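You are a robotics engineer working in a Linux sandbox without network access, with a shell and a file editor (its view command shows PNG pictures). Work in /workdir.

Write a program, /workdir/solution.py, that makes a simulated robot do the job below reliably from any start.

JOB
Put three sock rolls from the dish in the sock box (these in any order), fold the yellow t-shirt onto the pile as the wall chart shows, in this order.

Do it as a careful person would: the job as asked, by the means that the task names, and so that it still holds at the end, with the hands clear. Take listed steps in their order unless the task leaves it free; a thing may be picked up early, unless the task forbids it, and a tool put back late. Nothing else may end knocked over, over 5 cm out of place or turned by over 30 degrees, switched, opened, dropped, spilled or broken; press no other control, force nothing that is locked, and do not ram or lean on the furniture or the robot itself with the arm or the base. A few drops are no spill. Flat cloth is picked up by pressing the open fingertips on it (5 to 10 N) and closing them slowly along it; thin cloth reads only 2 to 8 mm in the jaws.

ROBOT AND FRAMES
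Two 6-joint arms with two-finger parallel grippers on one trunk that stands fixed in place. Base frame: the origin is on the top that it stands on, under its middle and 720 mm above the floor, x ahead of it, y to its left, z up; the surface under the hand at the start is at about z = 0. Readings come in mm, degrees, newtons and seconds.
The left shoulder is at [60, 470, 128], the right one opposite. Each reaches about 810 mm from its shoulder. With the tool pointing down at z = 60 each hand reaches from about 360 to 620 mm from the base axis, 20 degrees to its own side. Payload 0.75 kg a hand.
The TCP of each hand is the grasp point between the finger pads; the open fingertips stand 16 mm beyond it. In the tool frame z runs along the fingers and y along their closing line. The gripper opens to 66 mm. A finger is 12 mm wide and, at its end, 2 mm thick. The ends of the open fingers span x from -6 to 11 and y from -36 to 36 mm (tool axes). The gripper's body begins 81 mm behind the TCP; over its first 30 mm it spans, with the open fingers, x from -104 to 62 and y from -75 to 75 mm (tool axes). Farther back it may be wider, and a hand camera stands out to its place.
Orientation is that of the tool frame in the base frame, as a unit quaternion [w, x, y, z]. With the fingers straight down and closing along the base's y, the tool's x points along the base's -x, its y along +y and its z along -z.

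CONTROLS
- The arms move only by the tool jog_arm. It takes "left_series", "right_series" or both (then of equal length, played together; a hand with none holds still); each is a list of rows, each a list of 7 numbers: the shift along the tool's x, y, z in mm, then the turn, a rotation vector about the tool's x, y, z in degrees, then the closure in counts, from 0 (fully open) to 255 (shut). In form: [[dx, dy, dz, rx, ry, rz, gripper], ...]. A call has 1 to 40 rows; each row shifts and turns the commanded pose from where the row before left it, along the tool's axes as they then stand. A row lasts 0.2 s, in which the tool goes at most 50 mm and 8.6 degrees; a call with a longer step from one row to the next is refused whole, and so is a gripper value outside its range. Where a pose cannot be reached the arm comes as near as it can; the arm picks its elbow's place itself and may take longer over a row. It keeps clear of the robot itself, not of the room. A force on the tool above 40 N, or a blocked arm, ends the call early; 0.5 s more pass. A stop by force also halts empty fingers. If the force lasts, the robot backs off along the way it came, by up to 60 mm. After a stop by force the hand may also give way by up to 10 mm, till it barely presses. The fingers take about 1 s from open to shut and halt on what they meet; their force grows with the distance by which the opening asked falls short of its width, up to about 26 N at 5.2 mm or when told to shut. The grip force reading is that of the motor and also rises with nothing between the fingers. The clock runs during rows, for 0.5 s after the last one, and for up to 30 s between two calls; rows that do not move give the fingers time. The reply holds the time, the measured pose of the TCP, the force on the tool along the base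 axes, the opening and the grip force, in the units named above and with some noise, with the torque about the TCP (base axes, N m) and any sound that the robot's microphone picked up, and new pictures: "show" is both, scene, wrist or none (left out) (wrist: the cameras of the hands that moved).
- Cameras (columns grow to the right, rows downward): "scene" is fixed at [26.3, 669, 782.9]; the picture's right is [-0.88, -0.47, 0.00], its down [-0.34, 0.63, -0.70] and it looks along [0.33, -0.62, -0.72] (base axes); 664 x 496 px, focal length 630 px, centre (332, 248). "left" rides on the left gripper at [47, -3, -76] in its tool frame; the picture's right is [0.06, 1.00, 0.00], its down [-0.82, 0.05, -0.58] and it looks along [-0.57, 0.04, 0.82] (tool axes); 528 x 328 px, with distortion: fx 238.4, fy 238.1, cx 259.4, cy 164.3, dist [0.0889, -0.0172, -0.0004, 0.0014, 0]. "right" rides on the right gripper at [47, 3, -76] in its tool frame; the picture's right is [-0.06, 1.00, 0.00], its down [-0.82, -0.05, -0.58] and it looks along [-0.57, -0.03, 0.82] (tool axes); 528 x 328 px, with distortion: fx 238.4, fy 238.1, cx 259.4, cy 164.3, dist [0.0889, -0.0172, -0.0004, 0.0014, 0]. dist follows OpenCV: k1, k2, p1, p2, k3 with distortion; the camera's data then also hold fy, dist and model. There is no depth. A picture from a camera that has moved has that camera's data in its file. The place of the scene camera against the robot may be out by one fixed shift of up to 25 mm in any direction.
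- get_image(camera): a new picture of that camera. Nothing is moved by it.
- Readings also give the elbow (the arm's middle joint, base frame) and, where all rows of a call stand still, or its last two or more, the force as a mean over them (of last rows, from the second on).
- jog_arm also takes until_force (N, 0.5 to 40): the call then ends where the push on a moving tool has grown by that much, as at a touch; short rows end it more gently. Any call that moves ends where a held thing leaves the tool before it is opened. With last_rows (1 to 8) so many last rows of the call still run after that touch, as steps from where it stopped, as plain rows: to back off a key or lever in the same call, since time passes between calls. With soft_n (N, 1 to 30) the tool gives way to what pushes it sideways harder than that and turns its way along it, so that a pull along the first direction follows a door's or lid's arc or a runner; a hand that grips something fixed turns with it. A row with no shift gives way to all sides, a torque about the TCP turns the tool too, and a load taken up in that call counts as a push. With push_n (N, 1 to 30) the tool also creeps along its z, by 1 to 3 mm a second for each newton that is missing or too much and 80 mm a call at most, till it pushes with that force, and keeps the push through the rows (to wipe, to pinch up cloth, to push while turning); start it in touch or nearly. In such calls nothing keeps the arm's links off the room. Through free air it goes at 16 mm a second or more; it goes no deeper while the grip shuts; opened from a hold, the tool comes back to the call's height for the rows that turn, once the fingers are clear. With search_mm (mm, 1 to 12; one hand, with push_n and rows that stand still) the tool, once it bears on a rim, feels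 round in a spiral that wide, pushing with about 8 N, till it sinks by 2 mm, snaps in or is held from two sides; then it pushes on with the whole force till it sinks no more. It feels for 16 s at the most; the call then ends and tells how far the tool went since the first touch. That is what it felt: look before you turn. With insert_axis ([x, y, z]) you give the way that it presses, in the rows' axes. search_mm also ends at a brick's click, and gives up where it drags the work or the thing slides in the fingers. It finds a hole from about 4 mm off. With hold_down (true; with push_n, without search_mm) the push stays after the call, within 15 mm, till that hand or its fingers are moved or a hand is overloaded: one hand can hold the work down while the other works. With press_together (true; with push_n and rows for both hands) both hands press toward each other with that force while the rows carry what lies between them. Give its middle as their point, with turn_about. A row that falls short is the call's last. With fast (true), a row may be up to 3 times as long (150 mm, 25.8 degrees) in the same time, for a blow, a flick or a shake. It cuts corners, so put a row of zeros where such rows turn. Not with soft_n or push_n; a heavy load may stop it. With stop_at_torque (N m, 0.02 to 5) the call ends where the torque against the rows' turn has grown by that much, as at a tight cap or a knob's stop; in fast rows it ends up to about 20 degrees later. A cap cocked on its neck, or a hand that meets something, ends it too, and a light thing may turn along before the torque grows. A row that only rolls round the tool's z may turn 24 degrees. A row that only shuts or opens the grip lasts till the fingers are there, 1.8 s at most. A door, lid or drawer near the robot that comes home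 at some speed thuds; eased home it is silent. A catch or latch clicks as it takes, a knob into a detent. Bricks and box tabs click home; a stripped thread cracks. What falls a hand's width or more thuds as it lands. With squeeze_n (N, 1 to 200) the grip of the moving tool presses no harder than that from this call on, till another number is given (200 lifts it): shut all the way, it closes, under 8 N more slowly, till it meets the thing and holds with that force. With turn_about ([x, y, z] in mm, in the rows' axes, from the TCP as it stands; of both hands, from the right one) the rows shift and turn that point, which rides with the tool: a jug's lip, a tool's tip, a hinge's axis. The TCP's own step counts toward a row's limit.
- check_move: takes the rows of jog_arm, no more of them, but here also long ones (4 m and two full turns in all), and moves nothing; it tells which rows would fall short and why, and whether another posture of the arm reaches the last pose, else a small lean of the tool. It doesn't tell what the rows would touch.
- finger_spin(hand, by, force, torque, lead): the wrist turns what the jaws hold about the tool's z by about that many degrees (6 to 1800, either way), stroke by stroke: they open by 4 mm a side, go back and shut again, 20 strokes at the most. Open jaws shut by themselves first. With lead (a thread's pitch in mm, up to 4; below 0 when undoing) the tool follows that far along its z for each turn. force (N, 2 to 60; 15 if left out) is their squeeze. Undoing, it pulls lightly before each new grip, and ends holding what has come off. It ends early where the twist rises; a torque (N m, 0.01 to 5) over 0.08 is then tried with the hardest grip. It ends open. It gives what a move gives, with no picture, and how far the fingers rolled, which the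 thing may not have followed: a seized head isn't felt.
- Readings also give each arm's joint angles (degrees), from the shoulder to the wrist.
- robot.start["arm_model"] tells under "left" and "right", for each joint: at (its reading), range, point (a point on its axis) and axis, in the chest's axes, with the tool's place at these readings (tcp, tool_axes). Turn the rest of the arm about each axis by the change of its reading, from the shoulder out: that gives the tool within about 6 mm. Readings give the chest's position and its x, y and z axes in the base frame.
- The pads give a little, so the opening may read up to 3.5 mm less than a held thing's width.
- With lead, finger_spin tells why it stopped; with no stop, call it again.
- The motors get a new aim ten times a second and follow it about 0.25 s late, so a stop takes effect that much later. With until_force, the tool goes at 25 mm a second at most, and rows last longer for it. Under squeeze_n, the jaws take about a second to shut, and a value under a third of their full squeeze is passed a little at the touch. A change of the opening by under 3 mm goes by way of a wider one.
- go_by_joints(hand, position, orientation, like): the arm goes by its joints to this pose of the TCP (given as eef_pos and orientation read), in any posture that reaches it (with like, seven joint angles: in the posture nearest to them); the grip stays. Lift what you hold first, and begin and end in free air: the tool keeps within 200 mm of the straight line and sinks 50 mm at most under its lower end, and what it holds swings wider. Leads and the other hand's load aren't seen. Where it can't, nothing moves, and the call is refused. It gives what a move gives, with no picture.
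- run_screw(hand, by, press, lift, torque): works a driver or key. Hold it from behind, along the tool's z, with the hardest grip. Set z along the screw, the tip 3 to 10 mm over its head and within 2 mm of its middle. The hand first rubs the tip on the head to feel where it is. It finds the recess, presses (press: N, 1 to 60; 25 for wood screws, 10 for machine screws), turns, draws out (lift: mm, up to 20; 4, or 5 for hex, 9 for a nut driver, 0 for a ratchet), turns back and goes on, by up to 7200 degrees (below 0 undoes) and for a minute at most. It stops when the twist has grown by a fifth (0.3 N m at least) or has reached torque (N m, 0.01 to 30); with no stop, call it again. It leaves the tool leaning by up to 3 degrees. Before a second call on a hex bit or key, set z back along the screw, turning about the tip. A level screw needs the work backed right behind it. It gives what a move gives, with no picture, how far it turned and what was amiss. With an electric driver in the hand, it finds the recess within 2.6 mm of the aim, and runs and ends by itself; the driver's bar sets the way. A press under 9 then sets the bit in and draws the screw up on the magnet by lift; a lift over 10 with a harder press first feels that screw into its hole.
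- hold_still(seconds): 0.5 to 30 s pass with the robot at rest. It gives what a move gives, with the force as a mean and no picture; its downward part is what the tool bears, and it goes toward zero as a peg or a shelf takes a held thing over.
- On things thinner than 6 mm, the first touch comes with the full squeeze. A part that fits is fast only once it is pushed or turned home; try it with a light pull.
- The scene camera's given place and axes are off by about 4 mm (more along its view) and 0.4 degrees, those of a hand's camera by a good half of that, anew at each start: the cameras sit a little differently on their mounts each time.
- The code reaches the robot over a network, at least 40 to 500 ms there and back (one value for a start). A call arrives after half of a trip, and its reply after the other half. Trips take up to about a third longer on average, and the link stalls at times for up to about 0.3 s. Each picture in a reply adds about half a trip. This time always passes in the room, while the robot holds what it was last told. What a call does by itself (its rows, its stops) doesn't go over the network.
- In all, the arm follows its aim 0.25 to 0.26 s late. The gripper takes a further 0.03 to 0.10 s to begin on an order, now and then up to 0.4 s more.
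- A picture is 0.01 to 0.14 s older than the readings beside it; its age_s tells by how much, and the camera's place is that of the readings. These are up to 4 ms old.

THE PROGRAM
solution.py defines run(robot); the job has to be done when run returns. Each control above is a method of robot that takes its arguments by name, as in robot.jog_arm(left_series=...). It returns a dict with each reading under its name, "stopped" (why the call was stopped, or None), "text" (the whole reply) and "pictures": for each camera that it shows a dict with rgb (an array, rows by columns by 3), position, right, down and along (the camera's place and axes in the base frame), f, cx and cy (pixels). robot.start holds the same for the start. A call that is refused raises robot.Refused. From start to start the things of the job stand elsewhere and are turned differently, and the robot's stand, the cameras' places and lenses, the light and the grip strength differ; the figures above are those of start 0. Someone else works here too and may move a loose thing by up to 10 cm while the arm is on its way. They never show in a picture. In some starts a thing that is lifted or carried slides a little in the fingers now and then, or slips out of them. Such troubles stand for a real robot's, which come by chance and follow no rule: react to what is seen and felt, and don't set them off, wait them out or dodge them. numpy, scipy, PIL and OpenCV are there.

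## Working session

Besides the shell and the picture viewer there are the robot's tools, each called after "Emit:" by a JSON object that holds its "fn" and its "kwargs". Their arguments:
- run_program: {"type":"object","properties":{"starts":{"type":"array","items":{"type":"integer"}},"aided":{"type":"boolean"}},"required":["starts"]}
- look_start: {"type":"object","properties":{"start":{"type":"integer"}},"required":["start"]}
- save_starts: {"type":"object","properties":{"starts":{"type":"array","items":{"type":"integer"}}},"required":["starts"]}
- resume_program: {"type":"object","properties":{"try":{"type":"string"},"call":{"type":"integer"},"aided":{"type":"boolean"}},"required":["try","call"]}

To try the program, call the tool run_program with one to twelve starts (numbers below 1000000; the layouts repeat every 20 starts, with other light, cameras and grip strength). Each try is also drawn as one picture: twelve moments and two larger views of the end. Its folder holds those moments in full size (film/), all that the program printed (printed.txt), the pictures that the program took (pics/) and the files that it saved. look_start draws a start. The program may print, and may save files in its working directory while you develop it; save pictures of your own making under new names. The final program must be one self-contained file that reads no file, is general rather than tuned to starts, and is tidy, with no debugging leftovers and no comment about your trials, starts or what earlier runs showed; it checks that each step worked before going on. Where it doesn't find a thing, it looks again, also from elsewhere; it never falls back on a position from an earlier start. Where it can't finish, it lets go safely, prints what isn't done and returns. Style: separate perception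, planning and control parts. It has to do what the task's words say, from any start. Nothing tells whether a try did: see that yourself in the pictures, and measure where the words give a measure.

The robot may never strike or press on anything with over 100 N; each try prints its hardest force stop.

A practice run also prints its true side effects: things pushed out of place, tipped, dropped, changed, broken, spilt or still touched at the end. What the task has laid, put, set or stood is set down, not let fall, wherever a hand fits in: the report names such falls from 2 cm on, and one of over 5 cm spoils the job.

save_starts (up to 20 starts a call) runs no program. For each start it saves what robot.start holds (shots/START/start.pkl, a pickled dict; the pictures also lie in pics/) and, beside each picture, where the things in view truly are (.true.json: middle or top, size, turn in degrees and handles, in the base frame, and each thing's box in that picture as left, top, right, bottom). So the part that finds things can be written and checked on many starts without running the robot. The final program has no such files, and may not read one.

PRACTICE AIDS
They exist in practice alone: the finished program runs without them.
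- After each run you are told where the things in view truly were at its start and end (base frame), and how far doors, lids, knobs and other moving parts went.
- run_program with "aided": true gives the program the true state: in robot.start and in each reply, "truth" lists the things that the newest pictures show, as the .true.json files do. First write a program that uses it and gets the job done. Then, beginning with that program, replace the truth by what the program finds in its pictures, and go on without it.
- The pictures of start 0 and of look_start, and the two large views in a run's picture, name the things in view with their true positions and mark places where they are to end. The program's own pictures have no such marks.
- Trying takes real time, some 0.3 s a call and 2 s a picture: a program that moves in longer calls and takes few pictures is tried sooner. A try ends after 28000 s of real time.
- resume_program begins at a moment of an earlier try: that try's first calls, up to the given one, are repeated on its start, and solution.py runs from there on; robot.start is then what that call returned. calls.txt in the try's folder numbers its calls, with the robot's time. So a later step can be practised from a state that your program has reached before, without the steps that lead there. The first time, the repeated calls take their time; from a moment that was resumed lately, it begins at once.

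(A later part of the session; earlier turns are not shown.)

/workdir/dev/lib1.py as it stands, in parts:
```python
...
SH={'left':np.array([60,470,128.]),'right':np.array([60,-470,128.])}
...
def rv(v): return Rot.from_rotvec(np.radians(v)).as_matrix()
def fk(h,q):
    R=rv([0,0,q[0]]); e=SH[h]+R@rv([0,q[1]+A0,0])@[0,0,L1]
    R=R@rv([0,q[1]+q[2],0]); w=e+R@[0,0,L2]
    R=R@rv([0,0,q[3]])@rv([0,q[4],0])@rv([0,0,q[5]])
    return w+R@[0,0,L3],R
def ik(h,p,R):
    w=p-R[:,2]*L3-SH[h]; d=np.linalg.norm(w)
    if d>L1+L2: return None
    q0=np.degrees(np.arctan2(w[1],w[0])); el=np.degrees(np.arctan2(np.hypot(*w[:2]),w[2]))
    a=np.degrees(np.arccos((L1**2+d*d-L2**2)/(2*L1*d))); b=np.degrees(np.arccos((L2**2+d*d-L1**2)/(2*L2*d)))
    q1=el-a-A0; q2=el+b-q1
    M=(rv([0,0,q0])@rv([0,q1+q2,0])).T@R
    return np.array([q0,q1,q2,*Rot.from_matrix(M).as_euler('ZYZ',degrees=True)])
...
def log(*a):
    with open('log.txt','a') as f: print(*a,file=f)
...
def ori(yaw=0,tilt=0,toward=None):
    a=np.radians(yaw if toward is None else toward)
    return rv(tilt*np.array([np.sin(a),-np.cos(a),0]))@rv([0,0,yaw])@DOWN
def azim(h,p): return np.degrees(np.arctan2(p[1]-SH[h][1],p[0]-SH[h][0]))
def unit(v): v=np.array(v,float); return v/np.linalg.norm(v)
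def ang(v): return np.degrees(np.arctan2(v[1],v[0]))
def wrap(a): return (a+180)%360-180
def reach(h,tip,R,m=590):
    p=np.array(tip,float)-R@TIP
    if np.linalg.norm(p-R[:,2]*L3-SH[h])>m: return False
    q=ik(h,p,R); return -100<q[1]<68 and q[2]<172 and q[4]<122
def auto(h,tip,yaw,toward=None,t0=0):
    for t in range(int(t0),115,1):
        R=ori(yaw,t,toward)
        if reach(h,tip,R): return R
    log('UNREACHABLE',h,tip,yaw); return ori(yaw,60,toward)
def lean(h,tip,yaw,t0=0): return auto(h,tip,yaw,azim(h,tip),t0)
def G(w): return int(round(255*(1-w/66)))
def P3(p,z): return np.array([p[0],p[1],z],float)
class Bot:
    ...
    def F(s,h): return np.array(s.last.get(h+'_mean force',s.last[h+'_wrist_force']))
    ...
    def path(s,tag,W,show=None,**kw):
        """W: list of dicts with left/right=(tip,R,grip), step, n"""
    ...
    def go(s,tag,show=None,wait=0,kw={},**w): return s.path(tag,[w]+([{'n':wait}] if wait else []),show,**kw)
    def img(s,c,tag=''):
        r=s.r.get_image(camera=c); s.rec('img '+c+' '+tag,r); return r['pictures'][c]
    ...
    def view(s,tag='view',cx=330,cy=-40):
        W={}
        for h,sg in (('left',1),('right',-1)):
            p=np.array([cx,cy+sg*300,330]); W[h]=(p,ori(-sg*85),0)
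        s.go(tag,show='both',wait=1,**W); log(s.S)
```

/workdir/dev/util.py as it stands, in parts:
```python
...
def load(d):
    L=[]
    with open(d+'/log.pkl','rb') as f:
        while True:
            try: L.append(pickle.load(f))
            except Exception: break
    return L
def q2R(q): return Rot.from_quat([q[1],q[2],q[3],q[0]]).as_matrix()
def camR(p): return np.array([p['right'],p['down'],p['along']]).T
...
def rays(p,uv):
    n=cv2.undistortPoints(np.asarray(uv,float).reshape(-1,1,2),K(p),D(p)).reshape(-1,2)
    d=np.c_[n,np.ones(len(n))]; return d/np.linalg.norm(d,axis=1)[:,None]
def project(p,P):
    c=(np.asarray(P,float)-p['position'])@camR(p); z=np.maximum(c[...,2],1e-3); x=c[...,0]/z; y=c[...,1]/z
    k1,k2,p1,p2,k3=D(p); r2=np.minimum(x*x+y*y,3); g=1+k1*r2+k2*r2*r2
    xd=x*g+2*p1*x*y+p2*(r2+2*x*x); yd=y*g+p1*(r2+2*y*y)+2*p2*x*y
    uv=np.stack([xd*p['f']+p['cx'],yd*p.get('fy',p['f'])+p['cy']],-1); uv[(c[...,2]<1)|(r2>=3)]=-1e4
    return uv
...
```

```bash
cd /workdir; cat > tmp/c7.py <<'EOF'
import sys; sys.path.insert(0,'dev')
from util import *; from kin import *
from scipy.optimize import least_squares
np.set_printoptions(precision=1,suppress=True,linewidth=200)
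def blobs(p):
    im=cv2.GaussianBlur(p['rgb'].astype(np.float32),(0,0),.8)+6; l=np.log(im); a=l[...,0]-l[...,1]; b=l[...,1]-l[...,2]
    m=(a>.55)&(b>0)&(b<.35); dark=(im.max(2)<62)&(a<.4); dark=cv2.morphologyEx(dark.astype(np.uint8),cv2.MORPH_OPEN,np.ones((7,7))); dark[[0,-1]]=1; dark[:,[0,-1]]=1
    dark=cv2.dilate(dark,np.ones((9,9)))>0
    n,lab,st,ce=cv2.connectedComponentsWithStats(m.astype(np.uint8))
    return [ce[j] for j in range(1,n) if st[j,4]>60 and not dark[lab==j].any()]
for s in [1,2,3,6,8,13]:
    L=load(f'runs/003_start{s}'); h='left'
    socks=np.array([t['centre'] for t in L[0]['truth'] if t['name']=='sock roll']); O=[]
    for i,r in enumerate(L):
        p=r['pictures'][h]; B=blobs(p)
        if not B: continue
        P,R=np.array(r[h+'_eef_pos']),q2R(r[h+'_orientation']); q=ik(h,P,R)
        d=rays(p,B)@camR(p).T; G=p['position']+d*((22-p['position'][2])/d[:,2])[:,None]
        k=[np.argmin(np.linalg.norm(socks-g,axis=1)) for g in G]
        O.append((i,q,R.T@(p['position']-P),d@R,socks[k]))
    def res(x,prior=True):
        E=[]
        for i,q,c,d,S in O:
            P,R=fk(h,q+x); v=(S-P)@R-c; E.append((v/np.linalg.norm(v,axis=1)[:,None]-d)@R.T*np.linalg.norm(v,axis=1)[:,None])
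        return np.r_[np.concatenate(E).ravel(),x/np.array([.7,.7,.7,2,2,2])] if prior else E
    x=least_squares(res,np.zeros(6)).x
    q=ik(h,np.array([300,100,16.]),np.diag([-1.,1,-1]))
    print(s,'dq',x,'tip err',fk(h,q+x)[0]-fk(h,q)[0],*[f'{o[0]}:{e.mean(0)[:2]}' for o,e in zip(O,res(x,False))])
EOF
python3 tmp/c7.py
```

```text
1 dq [-0.7 -0.2  0.6  0.1 -1.9  0.5] tip err [-2.5 -5.4 -1.2] 0:[-0.9  1. ] 1:[0.5 0.3] 2:[-1.3  1.9] 3:[ 0.  -0.3] 4:[-0.  -1.1] 5:[-1.  -0.1] 6:[ 2.  -2.2] 8:[-1.1  0.1] 9:[ 0.8 -0.6] 10:[0.3 0.4]
2 dq [ 1.2 -0.4 -0.2 -3.8  0.3  0.2] tip err [-1.2 -2.5  4.4] 0:[1.6 0.4] 1:[0.5 0.5] 2:[-0.8  2.6] 3:[-1.1 -0.4] 4:[-0.9 -1.7] 5:[-1.2  0.3] 6:[ 0.2 -1.9] 8:[-0.2 -1.3] 9:[-0.8  1.4] 10:[0.7 0.2]
3 dq [ -5.2  38.1 -25.5  12.1  10.6 -11.8] tip err [  -2.1    2.9 -199.3] 0:[ -3.8 -19.7] 1:[  7.6 -21.5] 2:[1.3 5.8] 3:[-22.6 -36.7] 4:[15.2  3.1] 5:[9.8 9. ] 6:[12.7 14.3] 7:[-17.9 154.9] 8:[18.  -2.2] 9:[-13.2 -19.1] 10:[  7. -22.]
6 dq [-1.6 -0.4 -0.3  3.1  0.3 -0.1] tip err [-1.7 -2.8  4.3] 0:[0.2 0.7] 1:[0.9 0.8] 2:[-2.4  3.3] 3:[ 0.  -2.2] 4:[ 2.4 -4.2] 5:[-0.1  0.3] 8:[ 2.6 -2.4] 9:[-3.1  0.8] 10:[1.1 1. ]
8 dq [ 0.3  0.2 -0.6  0.6  2.   1.1] tip err [1.6 5.1 1.6] 0:[-0.8 -1.3] 1:[-0.5  0.5] 2:[2.  1.5] 3:[ 0.2 -0.7] 4:[ 1.3 -0.2] 5:[0.9 0.6] 6:[-0.3 -0.1] 8:[ 0.8 -0.8] 9:[-1.1 -0.3] 10:[-0.5  0.3]
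13 dq [-0.3 -0.2 -0.   0.4  0.1  1.7] tip err [-1.3 -0.8  1.6] 0:[-0.1  0.5] 1:[0.5 0.4] 2:[-1.4  1.3] 3:[ 0.9 -0.4] 4:[ 1.5 -1.7] 5:[-0.9 -0. ] 8:[ 1.4 -0.8] 9:[-1.3  0.2] 10:[0.3 0.2]
```

```bash
cd /workdir; cat > dev/fold2.py <<'EOF'
SG={'left':1,'right':-1}
def frame(b):
    K=b.K; o=(K[0]+K[1])/2*[1,1,0]; v=unit((K[4]-o)*[1,1,0]); u=np.cross([0,0,1],v); return o,u,v
def kp(b,h,i):
    K=b.K; return (K[i] if (K[i][1]-K[i+1][1])*SG[h]>0 else K[i+1])*[1,1,0]
def brief(b): log('    K',b.K.astype(int).tolist(),'top',b.S['top_z'],'c',b.S['centre'],b.S['lies_open'])
def yawfor(h,p,n):
    y=ang(n)+90
    return y if abs(wrap(y-azim(h,p)))<=90 else y+180
def epinch(b,T,out=10,show='wrist',t0=0,z=0,hi=90,f=12,yaw=None):
    """T: hand -> (edge point, outward normal, depth)"""
    w={h:min(66,T[h][2]+out) for h in T}; I={h:P3(e-n*d,z) for h,(e,n,d) in T.items()}; C={h:I[h]+T[h][1]*w[h]/2 for h in T}
    Y={h:yawfor(h,C[h],T[h][1]) if yaw is None else yaw for h in T}
    O=lambda h,p:(auto(h,p,Y[h],None,t0) if abs(wrap(Y[h]-azim(h,p)))<55 else lean(h,p,Y[h]))
    b.path('press',[{h:(C[h]+[0,0,hi],O(h,C[h]+[0,0,hi]),G(w[h])) for h in T},{h:(C[h]+[0,0,25],O(h,C[h]),None) for h in T},dict({h:(C[h]-[0,0,7],None,None) for h in T},step=12),{'n':2}],show)
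    dz={h:np.array([0,0,np.clip(b.F(h)[2]-f,-10,6)/1.2]) for h in T}
    b.path('close',[{h:(b.p[h]+dz[h],None,None) for h in T},dict({h:(b.p[h]+dz[h]+I[h]-C[h],None,255) for h in T},n=6),{'n':2}],show)
    return I
def arc(a,c,n=8,z1=14,k=.85):
    r=np.linalg.norm(c-a)/2
    return [a+(c-a)*(1-np.cos(t))/2+[0,0,k*r*np.sin(t)+12+(z1-12)*t/np.pi] for t in np.linspace(0,np.pi,n+1)[1:]]
def fold1(b,h,P,Q,y,z1=14):
    C=arc(P,Q,8,z1); d=unit(Q-P)
    b.path('fold',[{h:(c,lean(h,c,y),None)} for c in C]+[{'n':1}],'both')
    E=[C[-1]+d*10,C[-1]+d*45,C[-1]+d*45+[0,0,60],P+[0,0,130]]
    b.path('open',[dict({h:(e,lean(h,e,y),G(20))},n=3) for e in E],'scene'); brief(b)
def hemup(b,L=195,a=68,dep=22):
    o,u,v=b.fr; K=b.K; o=o+v*((K[0]+K[1])/2-o)@v*0+v*(((K[0]+K[1])/2-o)@v)
    y={h:ang(v)-90*SG[h] for h in SG}
    E={h:o+u*SG[h]*a for h in SG}
    b.go('turn',**{h:(P3(E[h]+u*SG[h]*90+v*60,150),ori(y[h],30),None) for h in SG})
    P=epinch(b,{h:(E[h],-v,dep) for h in SG},t0=25); Q={h:E[h]+v*(2*L-dep) for h in SG}
    C={h:arc(P[h],Q[h],10,28,.72) for h in SG}
    def R(h,i): return rv(u*35*min(1,(i+1)/7))@ori(y[h],25+20*min(1,(i+1)/7))
    log([reach(h,C[h][9],R(h,9),600) for h in SG])
    b.path('hem',[dict({h:(C[h][i],auto(h,C[h][i],y[h],None,25),None) for h in SG},n=2) for i in range(10)],'both')
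    b.path('open',[dict({h:(C[h][-1]+e+u*SG[h]*e[2],auto(h,C[h][-1]+e,y[h],None,25),G(22)) for h in SG},n=3) for e in (v*11,v*55,v*55+[0,0,70])],'scene'); brief(b)
EOF
cat dev/lib1.py dev/fold2.py > solution.py; cat >> solution.py <<'EOF'
def run(robot):
    b=Bot(robot); b.img('scene'); o,u,v=frame(b)
    I=epinch(b,{h:(o+u*SG[h]*128+v*385,v,24) for h in SG})
    def pr(x,z): return {h:(np.array([x,-25+SG[h]*128,z]),auto(h,np.array([x,-25+SG[h]*128,z]),-90*SG[h]),None) for h in SG}
    b.path('lift',[pr(450,80),pr(400,180),{'n':2}],'both'); brief(b)
    b.path('lay',[dict(pr(460,110),step=25),dict(pr(520,12),step=25)],'both'); brief(b)
    b.path('open',[dict({h:(b.p[h]+e,auto(h,b.p[h]+e,-90*SG[h]),G(22)) for h in SG},n=3) for e in ([11,0,0],[45,0,0],[45,0,70])])
    b.view(); brief(b); b.fr=o,u,v=frame(b); f=87
    T={h:(kp(b,h,2)-v*5,u*SG[h],24) for h in SG}
    if min(abs((T[h][0]-o)@u) for h in SG)<190: return
    I=epinch(b,T)
    for h in SG: fold1(b,h,I[h],I[h]-2*u*((I[h]-o)@u-SG[h]*f),ang(v))
    b.view()
    I=epinch(b,{h:(kp(b,h,0)+v*22,u*SG[h],20) for h in SG},yaw=ang(v))
    for h in SG: fold1(b,h,I[h],o+v*22+u*SG[h]*(2*f-137),ang(v),10)
    b.view(); hemup(b); b.view()
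EOF
```

```text
(no output)
```

Emit:
{"fn": "resume_program", "kwargs": {"try": "004_start2", "call": 17, "aided": true}}

```text
start 2: the program ran to its end; ended at 89 s after 7 calls; force stops 0; side effects: none; picture: runs/006_start2/film.png
truly, at the start (base frame, mm): sock roll middle [430.0, 243.0, 22.0], turned -92.0 degrees; sock box top [285.0, 340.0, 4.0], turned -90.0 degrees; sock roll middle [442.0, 314.0, 22.0], turned -99.0 degrees; sock roll middle [454.0, 385.0, 22.0], turned -106.0 degrees; small yellow t-shirt middle [282.0, -69.0, 32.0], its own corners (two of the hem, then the upper outer ends) [[361.0, -65.0, 1.0], [289.0, -73.0, 1.0], [233.0, 29.0, 1.0], [337.0, -146.0, 1.0]], the middle of its top edge [198.0, -47.0, 5.0], 20% lying open; folded pink t-shirt middle [282.0, -434.0, 31.0], turned -93.0 degrees; folded blue t-shirt middle [287.0, -448.0, 10.0], turned -97.0 degrees; sock box middle [285.0, 340.0, 28.0], turned -90.0 degrees; dish middle [442.0, 314.0, 8.0], turned -99.0 degrees
truly, at the end (base frame, mm): sock roll middle [430.0, 243.0, 22.0], turned -92.0 degrees; sock box top [285.0, 340.0, 4.0], turned -90.0 degrees; sock roll middle [442.0, 314.0, 22.0], turned -99.0 degrees; sock roll middle [454.0, 385.0, 22.0], turned -106.0 degrees; small yellow t-shirt middle [354.0, -9.0, 7.0], its own corners (two of the hem, then the upper outer ends) [[145.0, -190.0, 2.0], [140.0, 125.0, 2.0], [455.0, 164.0, 11.0], [424.0, -109.0, 1.0]], the middle of its top edge [437.0, 83.0, 2.0], 75% lying open; folded pink t-shirt middle [282.0, -434.0, 31.0], turned -93.0 degrees; sock box middle [285.0, 340.0, 28.0], turned -90.0 degrees; folded blue t-shirt middle [287.0, -448.0, 10.0], turned -97.0 degrees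; dish middle [442.0, 314.0, 8.0], turned -99.0 degrees
```

```bash
cd /workdir; grep -v "^{" runs/006*/log.txt | cut -c1-200; python3 dev/show.py '006*' 4 0.9 'crop:lift|lay|fold|view|hem'
```

```text
0 start t 68.4 real 0  | l [350. 139. 450.] e[0. 0. 0.] F[ -5.   5. -10.] w63.8 | r [ 348. -260.  451.] e[0. 0. 0.] F[ -5.  -4. -11.] w64.3
1 img scene  t None real 1 
2 press t 73.5 real 8  | l [494.  77.  -1.] e[ 3. -1.  6.] F[ 4. -2.  6.] w34.1 | r [ 493. -177.    2.] e[4. 2. 9.] F[ 3.  2. 13.] w34.1
3 close t 76.6 real 22  | l [482.  76.  -1.] e[ 8. -2. 11.] F[10. -9. 13.] w2.4 | r [ 482. -177.    2.] e[10.  1.  8.] F[10.  6. 13.] w0.0
4 lift t 79.4 real 35  | l [404. 102. 158.] e[  4.  -1. -22.] F[-1.  1. -4.] w2.4 | r [ 403. -154.  161.] e[  3.  -1. -19.] F[-1. -1. -4.] w0.0
    K [[140, -209, 2], [104, 104, 2], [425, 149, 78], [424, -111, 1], [446, 63, 70]] top 175.0 c [322.0, -13.0, 34.0] 0.72
5 lay t 82.6 real 48  | l [517. 103.  11.] e[-3.  0. -1.] F[-10.   7.  -0.] w2.4 | r [ 520. -157.   10.] e[-0. -4. -2.] F[-10.  -7.  -1.] w0.0
    K [[144, -191, 2], [139, 124, 2], [454, 163, 11], [424, -109, 1], [438, 83, 4]] top 33.0 c [354.0, -8.0, 7.0] 0.75
6 open t 85.8 real 59  | l [562. 103.  53.] e[ -3.   0. -29.] F[-1.  1. -3.] w21.6 | r [ 562. -154.   53.] e[ -3.  -1. -29.] F[-2. -1. -4.] w22.1
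7 view t 88.7 real 62  | l [335. 257. 321.] e[ 5. -3. -9.] F[-0.  1. -4.] w66.0 | r [ 333. -334.  322.] e[ 3.  6. -8.] F[ 1.  1. -2.] w66.0
    K [[145, -190, 2], [140, 125, 2], [455, 164, 11], [424, -109, 1], [437, 83, 2]] top 32.0 c [354.0, -9.0, 7.0] 0.75
```

View /workdir/tmp/m.png

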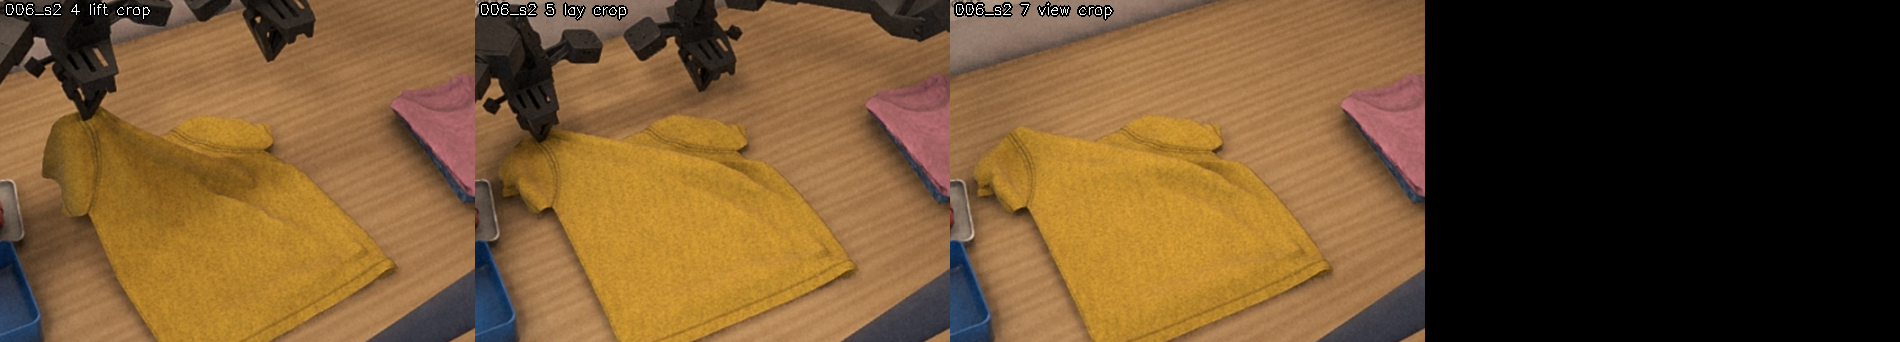

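```bash
cd /workdir; python3 dev/show.py '006*,005*' 4 0.85 'left:(2|3|4|9|11|17|18) (press|close)' 'right:(2|3|4|9|11|17|18) (press|close)'; python3 -c "
import cv2,numpy as np
m=cv2.imread('/workdir/tmp/m.png'); H=m.shape[0]//4
cv2.imwrite('/workdir/tmp/m.png',np.vstack([m[i*H:i*H+200] for i in range(4)]))"
```

```text
(no output)
```

View /workdir/tmp/m.png

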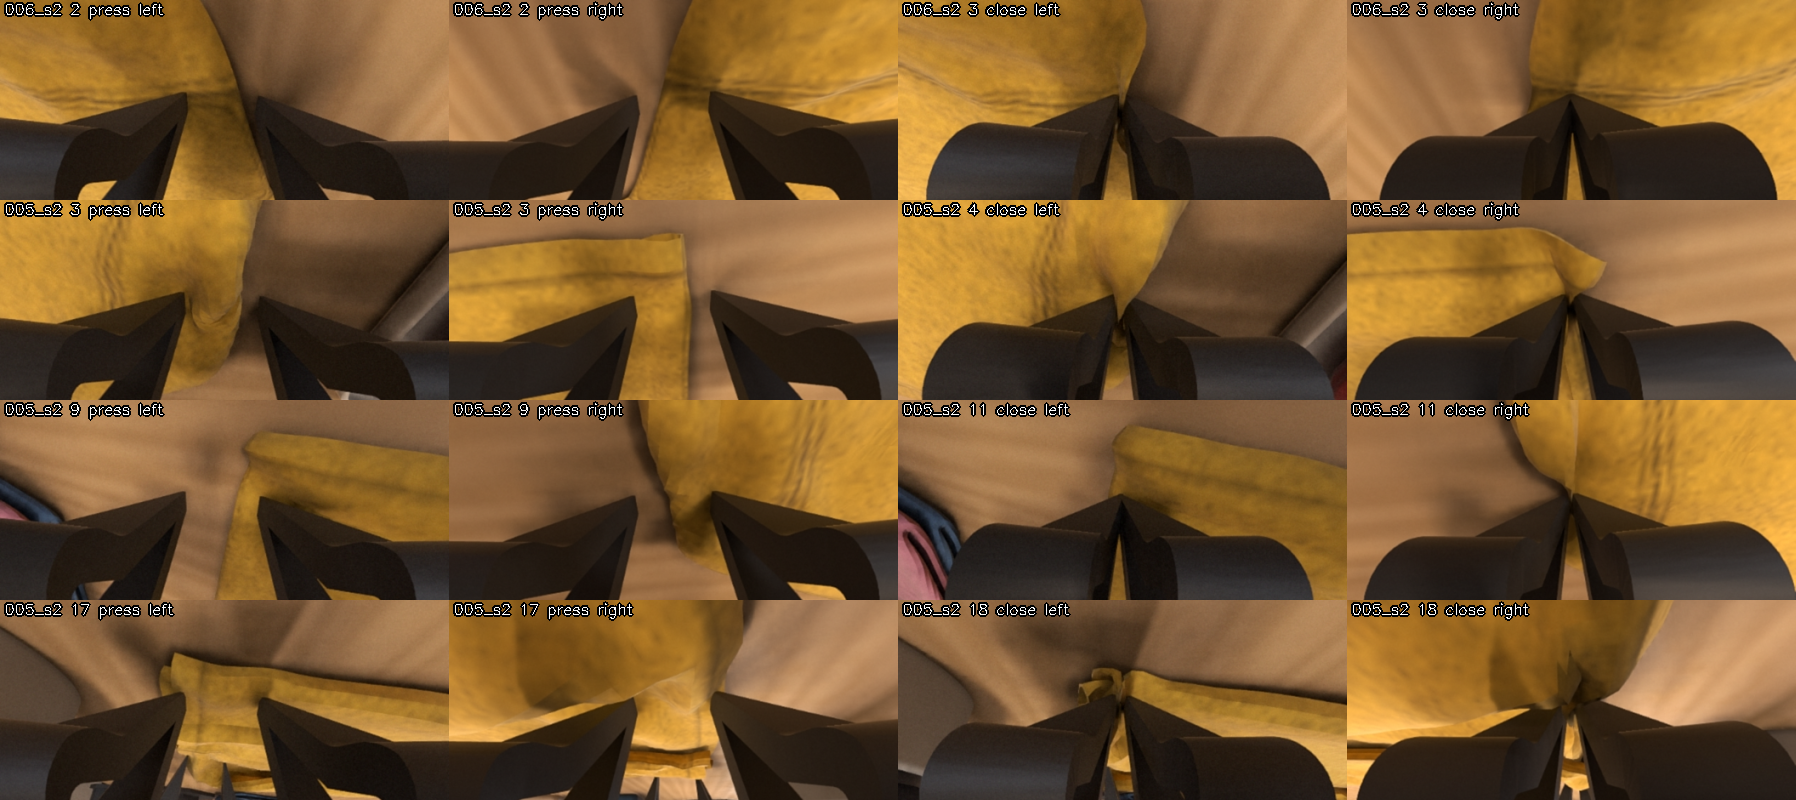

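```bash
cd /workdir; cat > tmp/c8.py <<'EOF'
import sys; sys.path.insert(0,'dev')
from util import *; from kin import *
np.set_printoptions(precision=1,suppress=True,linewidth=200)
S={s:pickle.load(open(f'shots/{s}/start.pkl','rb'))['pictures'] for s in range(20)}
def ray(s,uv): p=S[s]['scene']; return p['position'],(rays(p,[uv])@camR(p).T)[0]
def tri(O):
    A=np.zeros((3,3));b=np.zeros(3)
    for o in O: p,d=ray(*o); M=np.eye(3)-np.outer(d,d); A+=M; b+=M@p
    return np.linalg.solve(A,b)
print('head',tri([(4,(440,115)),(5,(525,165)),(10,(570,150))]),'front',tri([(4,(392,140)),(5,(477,190)),(10,(526,178))]))
def gnd(s,uv): p,d=ray(s,uv); return p-d*p[2]/d[2]
print('corner',gnd(0,(343,41)),gnd(7,(468,34)),gnd(13,(523,121)),gnd(10,(485,90)),gnd(15,(553,30)),gnd(6,(27,408)),gnd(6,(604,57)))
def plane(s,a,b): p,d=ray(s,a); _,e=ray(s,b); n=np.cross(d,e); return n,n@p
n1,c1=plane(16,(600,0),(545,495)); n2,c2=plane(6,(0,76),(75,0))
print('shelf',np.linalg.solve([n1,n2,[0,1,0]],[c1,c2,0]), n1/np.linalg.norm(n1),c1/np.linalg.norm(n1))
for h in SH:
    print(h,[ (S[s][h]['f'],S[s][h]['cx'],S[s][h]['cy']) for s in range(5)])
h='left'; p=dict(S[1][h]); d=pickle.load(open('shots/1/start.pkl','rb')); R0=q2R(d[h+'_orientation']); c0=R0.T@(p['position']-d[h+'_eef_pos']); C0=R0.T@camR(p)
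M=np.zeros((328,528),np.uint8); cv2.fillPoly(M,[np.array([[0,140],[175,105],[200,130],[135,328],[0,328]]),np.array([[528,140],[345,105],[325,130],[390,328],[528,328]])],1)
X,Y=np.meshgrid(np.linspace(50,660,14),np.linspace(-350,260,14)); P=np.c_[X.ravel(),Y.ravel(),X.ravel()*0]
rng=np.random.default_rng(0)
def score(q):
    t,R=fk(h,q); p['position']=t+R@c0; p['right'],p['down'],p['along']=(R@C0).T
    uv=project(p,P).astype(int); ok=(uv[:,0]>8)&(uv[:,0]<520)&(uv[:,1]>8)&(uv[:,1]<320); ok[ok]=M[uv[ok,1],uv[ok,0]]==0
    v=P-p['position']; r=np.linalg.norm(v,axis=1); cs=-v[:,2]/r
    pen=max(0,170-t[1])+max(0,t[0]-430)
    return ok.mean()+.4*cs.mean()-pen/200,ok.mean(),cs.mean(),t,R
for lim in (60,110,170):
    lo=np.array([-110,-50,25,-90,20,-lim]); hi=np.array([20,60,150,90,120,lim]); best=max((rng.uniform(lo,hi) for _ in range(3000)),key=lambda q:score(q)[0]); sb=score(best)[0]
    for i in range(5000):
        q=np.clip(best+rng.normal(size=6)*rng.choice([2,6,15]),lo,hi); s=score(q)[0]
        if s>sb: best,sb=q,s
    s=score(best); print(lim,best,round(s[1],3),round(s[2],3),s[3],'toolz',s[4][:,2],'cam',p['position'],p['along'])
EOF
python3 tmp/c8.py
```

```text
head [-118.    20.   685.4] front [-113.8   64.7  663.5]
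corner [ 701.1 -667.     0. ] [ 696.1 -703.8    0. ] [ 715.1 -649.8    0. ] [ 718.4 -641.8    0. ] [ 693.2 -704.8    0. ] [692.1 596.1   0. ] [ -95.3 -692.9    0. ]
shelf [460.7   0.  745.7] [-1.  -0.  -0.2] -583.3987518286206
left [(238.4, 259.4, 164.3), (238.4, 259.4, 164.3), (238.4, 259.4, 164.3), (238.4, 259.4, 164.3), (238.4, 259.4, 164.3)]
right [(238.4, 259.4, 164.3), (238.4, 259.4, 164.3), (238.4, 259.4, 164.3), (238.4, 259.4, 164.3), (238.4, 259.4, 164.3)]
60 [-33.1 -36.5  69.7 -39.4 119.8 -60. ] 0.959 0.714 [ 76.8 327.7 499.6] toolz [-0.1 -0.6 -0.8] cam [ 34.5 375.1 561.2] [ 0.5 -0.5 -0.7]
110 [-105.3  -35.    61.3   75.2  117.5  110. ] 1.0 0.755 [222.8 415.6 574.4] toolz [ 0.8 -0.2 -0.5] cam [186.1 457.9 642.9] [ 0.4 -0.5 -0.8]
170 [-29.9 -27.   45.1  10.6 102.5 140. ] 1.0 0.774 [233.5 411.6 607.2] toolz [ 0.8 -0.3 -0.5] cam [198.2 453.2 676.8] [ 0.3 -0.5 -0.8]
```

```bash
cd /workdir; cat > tmp/c9.py <<'EOF'
import sys,glob; sys.path.insert(0,'dev')
from util import *; from kin import *
np.set_printoptions(precision=2,suppress=True,linewidth=200)
E=[]
for d in sorted(glob.glob('runs/003*')+glob.glob('runs/004*')):
  L=load(d)
  for h in SH:
    prev=None
    for i,r in enumerate(L):
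        if r['stopped']: break
        p,R=r['cmd'][h][:2]
        if '004' in d: p=p-R@[2.5,0,16]
        q=ik(h,np.array(r[h+'_eef_pos']),q2R(r[h+'_orientation'])); qc=ik(h,p,R)
        if prev is not None and r['tag'] in('v','open','above'):
            p0,R0=prev
            if r['tag']=='above': p0,R0=p+[0,0,50],R
            qp=ik(h,p+(p0-p)*.2,R@rv(np.degrees(Rot.from_matrix(R.T@R0).as_rotvec())*.2))
            E.append((qc,qc-qp,qc-q))
        prev=p,R
E=np.array(E); q=np.radians(E[:,0])
l3=np.sin(q[:,1]+q[:,2]+q[:,4]); l2=np.sin(q[:,1]+q[:,2]); l1=np.sin(q[:,1]+.197)
for j in range(6):
    k=abs(E[:,1,j])>1; s=np.sign(E[k,1,j]); lv=(l1+l2)[k]/2
    A=np.c_[s*0+1,s,lv,s*lv] if j in(1,2) else np.c_[s*0+1,s]
    c=np.linalg.lstsq(A,E[k,2,j],rcond=None)[0]; print(j,k.sum(),c,(E[k,2,j]-A@c).std().round(2))
for j in (1,2):
  for lo in np.arange(.2,1,.1):
    k=((l1+l2)/2>lo)&((l1+l2)/2<lo+.1)
    print(j,round(lo,1),[(m.sum(),E[m,2,j].mean().round(2),E[m,2,j].std().round(2)) for m in (k&(E[:,1,j]>1),k&(E[:,1,j]<-1)) if m.any()])
EOF
python3 tmp/c9.py | sed 's/np.float64//g;s/np.int64//g'
```

```text
0 57 [-0.15 -0.03] 0.29
1 91 [ 0.61  0.35 -2.14  1.07] 0.29
2 95 [-0.16  0.81  0.23 -0.76] 0.41
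3 60 [0.22 0.2 ] 0.54
4 102 [-0.06  0.18] 0.33
5 113 [-0.12  0.23] 0.35
1 0.2 [((2), (-0.99), (0.09))]
1 0.3 [((12), (-0.54), (0.18))]
1 0.4 [((14), (-1.29), (0.26))]
1 0.5 [((33), (0.36), (0.3))]
1 0.6 [((12), (0.35), (0.18))]
1 0.7 [((12), (0.14), (0.32)), ((3), (-2.03), (0.22))]
1 0.8 [((3), (-2.36), (0.27))]
1 0.9 []
2 0.2 [((2), (-0.72), (0.21))]
2 0.3 [((12), (-0.63), (0.29))]
2 0.4 [((12), (0.43), (0.26)), ((2), (-0.54), (0.2))]
2 0.5 [((18), (0.36), (0.34)), ((12), (-0.57), (0.54))]
2 0.6 [((24), (-0.22), (0.34))]
2 0.7 [((12), (-0.33), (0.62))]
2 0.8 [((1), (0.21), (0.0))]
2 0.9 []
```

```bash
cd /workdir; ls; ls dev runs tmp | head -100; cat dev/kin.py; cat dev/lib1.py
```

```text
dev
pics
runs
shots
solution.py
start0
tmp
dev:
fold1.py
fold2.py
kin.py
lib0.py
lib1.py
mont.py
show.py
util.py

runs:
002_start4
002_start5
003_start1
003_start13
003_start2
003_start3
003_start6
003_start8
004_start1
004_start2
004_start3
004_start7
005_start2
006_start2

tmp:
c1.py
c2.py
c3.py
c4.py
c5.py
c6.py
c7.py
c8.py
c9.py
chart.png
m.png
m0.png
m1.png
m2.png
m3.png
import numpy as np
from scipy.spatial.transform import Rotation as Rot
SH={'left':np.array([60,470,128.]),'right':np.array([60,-470,128.])}
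L1,L2,L3,A0=305.94,300.,199.8,11.31
def rv(v): return Rot.from_rotvec(np.radians(v)).as_matrix()
def fk(h,q):
    R=rv([0,0,q[0]]); e=SH[h]+R@rv([0,q[1]+A0,0])@[0,0,L1]
    R=R@rv([0,q[1]+q[2],0]); w=e+R@[0,0,L2]
    R=R@rv([0,0,q[3]])@rv([0,q[4],0])@rv([0,0,q[5]])
    return w+R@[0,0,L3],R
def ik(h,p,R):
    w=p-R[:,2]*L3-SH[h]; d=np.linalg.norm(w)
    if d>L1+L2: return None
    q0=np.degrees(np.arctan2(w[1],w[0])); el=np.degrees(np.arctan2(np.hypot(*w[:2]),w[2]))
    a=np.degrees(np.arccos((L1**2+d*d-L2**2)/(2*L1*d))); b=np.degrees(np.arccos((L2**2+d*d-L1**2)/(2*L2*d)))
    q1=el-a-A0; q2=el+b-q1
    M=(rv([0,0,q0])@rv([0,q1+q2,0])).T@R
    return np.array([q0,q1,q2,*Rot.from_matrix(M).as_euler('ZYZ',degrees=True)])
import numpy as np
from scipy.spatial.transform import Rotation as Rot
SH={'left':np.array([60,470,128.]),'right':np.array([60,-470,128.])}
L1,L2,L3,A0=305.94,300.,199.8,11.31
def rv(v): return Rot.from_rotvec(np.radians(v)).as_matrix()
def fk(h,q):
    R=rv([0,0,q[0]]); e=SH[h]+R@rv([0,q[1]+A0,0])@[0,0,L1]
    R=R@rv([0,q[1]+q[2],0]); w=e+R@[0,0,L2]
    R=R@rv([0,0,q[3]])@rv([0,q[4],0])@rv([0,0,q[5]])
    return w+R@[0,0,L3],R
def ik(h,p,R):
    w=p-R[:,2]*L3-SH[h]; d=np.linalg.norm(w)
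    if d>L1+L2: return None
    q0=np.degrees(np.arctan2(w[1],w[0])); el=np.degrees(np.arctan2(np.hypot(*w[:2]),w[2]))
    a=np.degrees(np.arccos((L1**2+d*d-L2**2)/(2*L1*d))); b=np.degrees(np.arccos((L2**2+d*d-L1**2)/(2*L2*d)))
    q1=el-a-A0; q2=el+b-q1
    M=(rv([0,0,q0])@rv([0,q1+q2,0])).T@R
    return np.array([q0,q1,q2,*Rot.from_matrix(M).as_euler('ZYZ',degrees=True)])
import time,pickle,os,re,cv2
np.set_printoptions(precision=1,suppress=True,linewidth=200)
DOWN=np.diag([-1.,1,-1]); TIP=np.array([2.5,0,16])
START=int(re.findall(r'start(\d+)',os.getcwd())[-1]) if 'start' in os.getcwd() else -1
def log(*a):
    with open('log.txt','a') as f: print(*a,file=f)
def q2R(q): return Rot.from_quat([q[1],q[2],q[3],q[0]]).as_matrix()
def ori(yaw=0,tilt=0,toward=None):
    a=np.radians(yaw if toward is None else toward)
    return rv(tilt*np.array([np.sin(a),-np.cos(a),0]))@rv([0,0,yaw])@DOWN
def azim(h,p): return np.degrees(np.arctan2(p[1]-SH[h][1],p[0]-SH[h][0]))
def unit(v): v=np.array(v,float); return v/np.linalg.norm(v)
def ang(v): return np.degrees(np.arctan2(v[1],v[0]))
def wrap(a): return (a+180)%360-180
def reach(h,tip,R,m=590):
    p=np.array(tip,float)-R@TIP
    if np.linalg.norm(p-R[:,2]*L3-SH[h])>m: return False
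    q=ik(h,p,R); return -100<q[1]<68 and q[2]<172 and q[4]<122
def auto(h,tip,yaw,toward=None,t0=0):
    for t in range(int(t0),115,1):
        R=ori(yaw,t,toward)
        if reach(h,tip,R): return R
    log('UNREACHABLE',h,tip,yaw); return ori(yaw,60,toward)
def lean(h,tip,yaw,t0=0): return auto(h,tip,yaw,azim(h,tip),t0)
def G(w): return int(round(255*(1-w/66)))
def P3(p,z): return np.array([p[0],p[1],z],float)
class Bot:
    def __init__(s,robot):
        s.r=robot; s.last=robot.start; s.n=0; s.t0=time.time(); s.truth={}
        if 'left_width' not in s.last: s.last=robot.hold_still(seconds=0.5); s.n=1
        s.p={h:s.pos(h) for h in SH}; s.R={h:s.rot(h) for h in SH}
        s.g={h:(255 if s.last[h+'_width']<14 else G(min(66,s.last[h+'_width']))) for h in SH}
        s.rec('start',s.last)
    def pos(s,h): return np.array(s.last[h+'_eef_pos'],float)+s.rot(h)@TIP
    def rot(s,h): return q2R(s.last[h+'_orientation'])
    def F(s,h): return np.array(s.last.get(h+'_mean force',s.last[h+'_wrist_force']))
    def rec(s,tag,r):
        d=dict(r); d['tag']=tag; d['n']=s.n; d['cmd']={h:(s.p[h].copy(),s.R[h].copy(),s.g[h]) for h in SH}
        for t in r.get('truth') or []: s.truth[t['name']]=t
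        with open('log.pkl','ab') as f: pickle.dump(d,f)
        log(s.n,tag,'t',r.get('time_s'),'real %.0f'%(time.time()-s.t0),r.get('stopped') or '',*[f"| {h[0]} {s.pos(h).round()} e{(s.pos(h)-s.p[h]).round()} F{s.F(h).round()} w{r[h+'_width']}" for h in SH if h+'_width' in r])
        s.n+=1
    @property
    def S(s): return s.truth['small yellow t-shirt']
    @property
    def K(s): return np.array(s.S['own_corners']+[s.S['neck']])
    def path(s,tag,W,show=None,**kw):
        """W: list of dicts with left/right=(tip,R,grip), step, n"""
        hands=[h for h in SH if any(h in w for w in W)]; T={h:[] for h in hands}
        cur={h:(s.p[h],s.R[h],s.g[h]) for h in hands}
        for w in W:
            n=w.get('n',1); D={}
            for h in hands:
                p,R,g=[c if v is None else v for v,c in zip(w.get(h,(None,None,None)),cur[h])]; p=np.array(p,float)
                v=np.degrees(Rot.from_matrix(cur[h][1].T@R).as_rotvec()); D[h]=(p,R,g,v)
                n=max(n,int(np.ceil(max(np.linalg.norm(p-cur[h][0])/w.get('step',45),np.linalg.norm(v)/w.get('rstep',8.4))-1e-6)))
            for h,(p,R,g,v) in D.items():
                p0,R0,g0=cur[h]
                T[h]+=[(p0+(p-p0)*t,R0@rv(v*t),int(round(g0+(g-g0)*t))) for t in np.arange(1,n+1)/n]; cur[h]=(p,R,g)
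        while T[hands[0]]:
            rows={}
            for h in hands:
                rows[h]=[]
                for i,(p,R,g) in enumerate(T[h][:40]):
                    d=s.R[h].T@(p-R@TIP-s.p[h]+s.R[h]@TIP); v=np.degrees(Rot.from_matrix(s.R[h].T@R).as_rotvec())
                    if g!=s.g[h] and np.linalg.norm(d)<.01: d=d+[.1*(-1)**i,0,0]
                    rows[h].append([*map(float,d.round(4)),*map(float,v.round(4)),g]); s.p[h],s.R[h],s.g[h]=p,R,g
            k=dict(kw); N=len(rows[h])
            if show and len(T[h])<=40: k['show']=show
            s.last=s.r.jog_arm(**{h+'_series':v for h,v in rows.items()},**k); s.rec(tag,s.last)
            st=s.last['stopped']
            if st:
                m=re.search(r'row (\d+)',st); N=int(m.group(1))-1 if m else N-1
                for h in hands: s.p[h],s.R[h],s.g[h]=s.pos(h),s.rot(h),T[h][N][2]
                if 'left the tool' not in st: log(s.last['text']); return s.last
                return s.path(tag,[{h:T[h][i] for h in hands} for i in range(N,len(T[h]))],show,**kw)
            T={h:v[N:] for h,v in T.items()}
        return s.last
    def go(s,tag,show=None,wait=0,kw={},**w): return s.path(tag,[w]+([{'n':wait}] if wait else []),show,**kw)
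    def img(s,c,tag=''):
        r=s.r.get_image(camera=c); s.rec('img '+c+' '+tag,r); return r['pictures'][c]
    def pinch(s,T,w=36,over=7,show=None,z=0,hi=110,f=12):
        R={h:(y if np.ndim(y) else lean(h,P3(p,z-over),y)) for h,(p,y) in T.items()}
        s.path('press',[{h:(P3(T[h][0],z+hi),R[h] if reach(h,P3(T[h][0],z+hi),R[h]) else lean(h,P3(T[h][0],z+hi),ang(-R[h][:,0])),G(w)) for h in T},{h:(P3(T[h][0],z+25),R[h],None) for h in T},
              dict({h:(P3(T[h][0],z-over),None,None) for h in T},step=12),{'n':2}],show)
        W=[{h:(s.p[h]+[0,0,np.clip(s.F(h)[2]-f,-10,6)/1.2],None,None) for h in T}]
        s.path('close',W+[dict({h:(None,None,255) for h in T},n=7),{'n':2}],show)
    def view(s,tag='view',cx=330,cy=-40):
        W={}
        for h,sg in (('left',1),('right',-1)):
            p=np.array([cx,cy+sg*300,330]); W[h]=(p,ori(-sg*85),0)
        s.go(tag,show='both',wait=1,**W); log(s.S)
```

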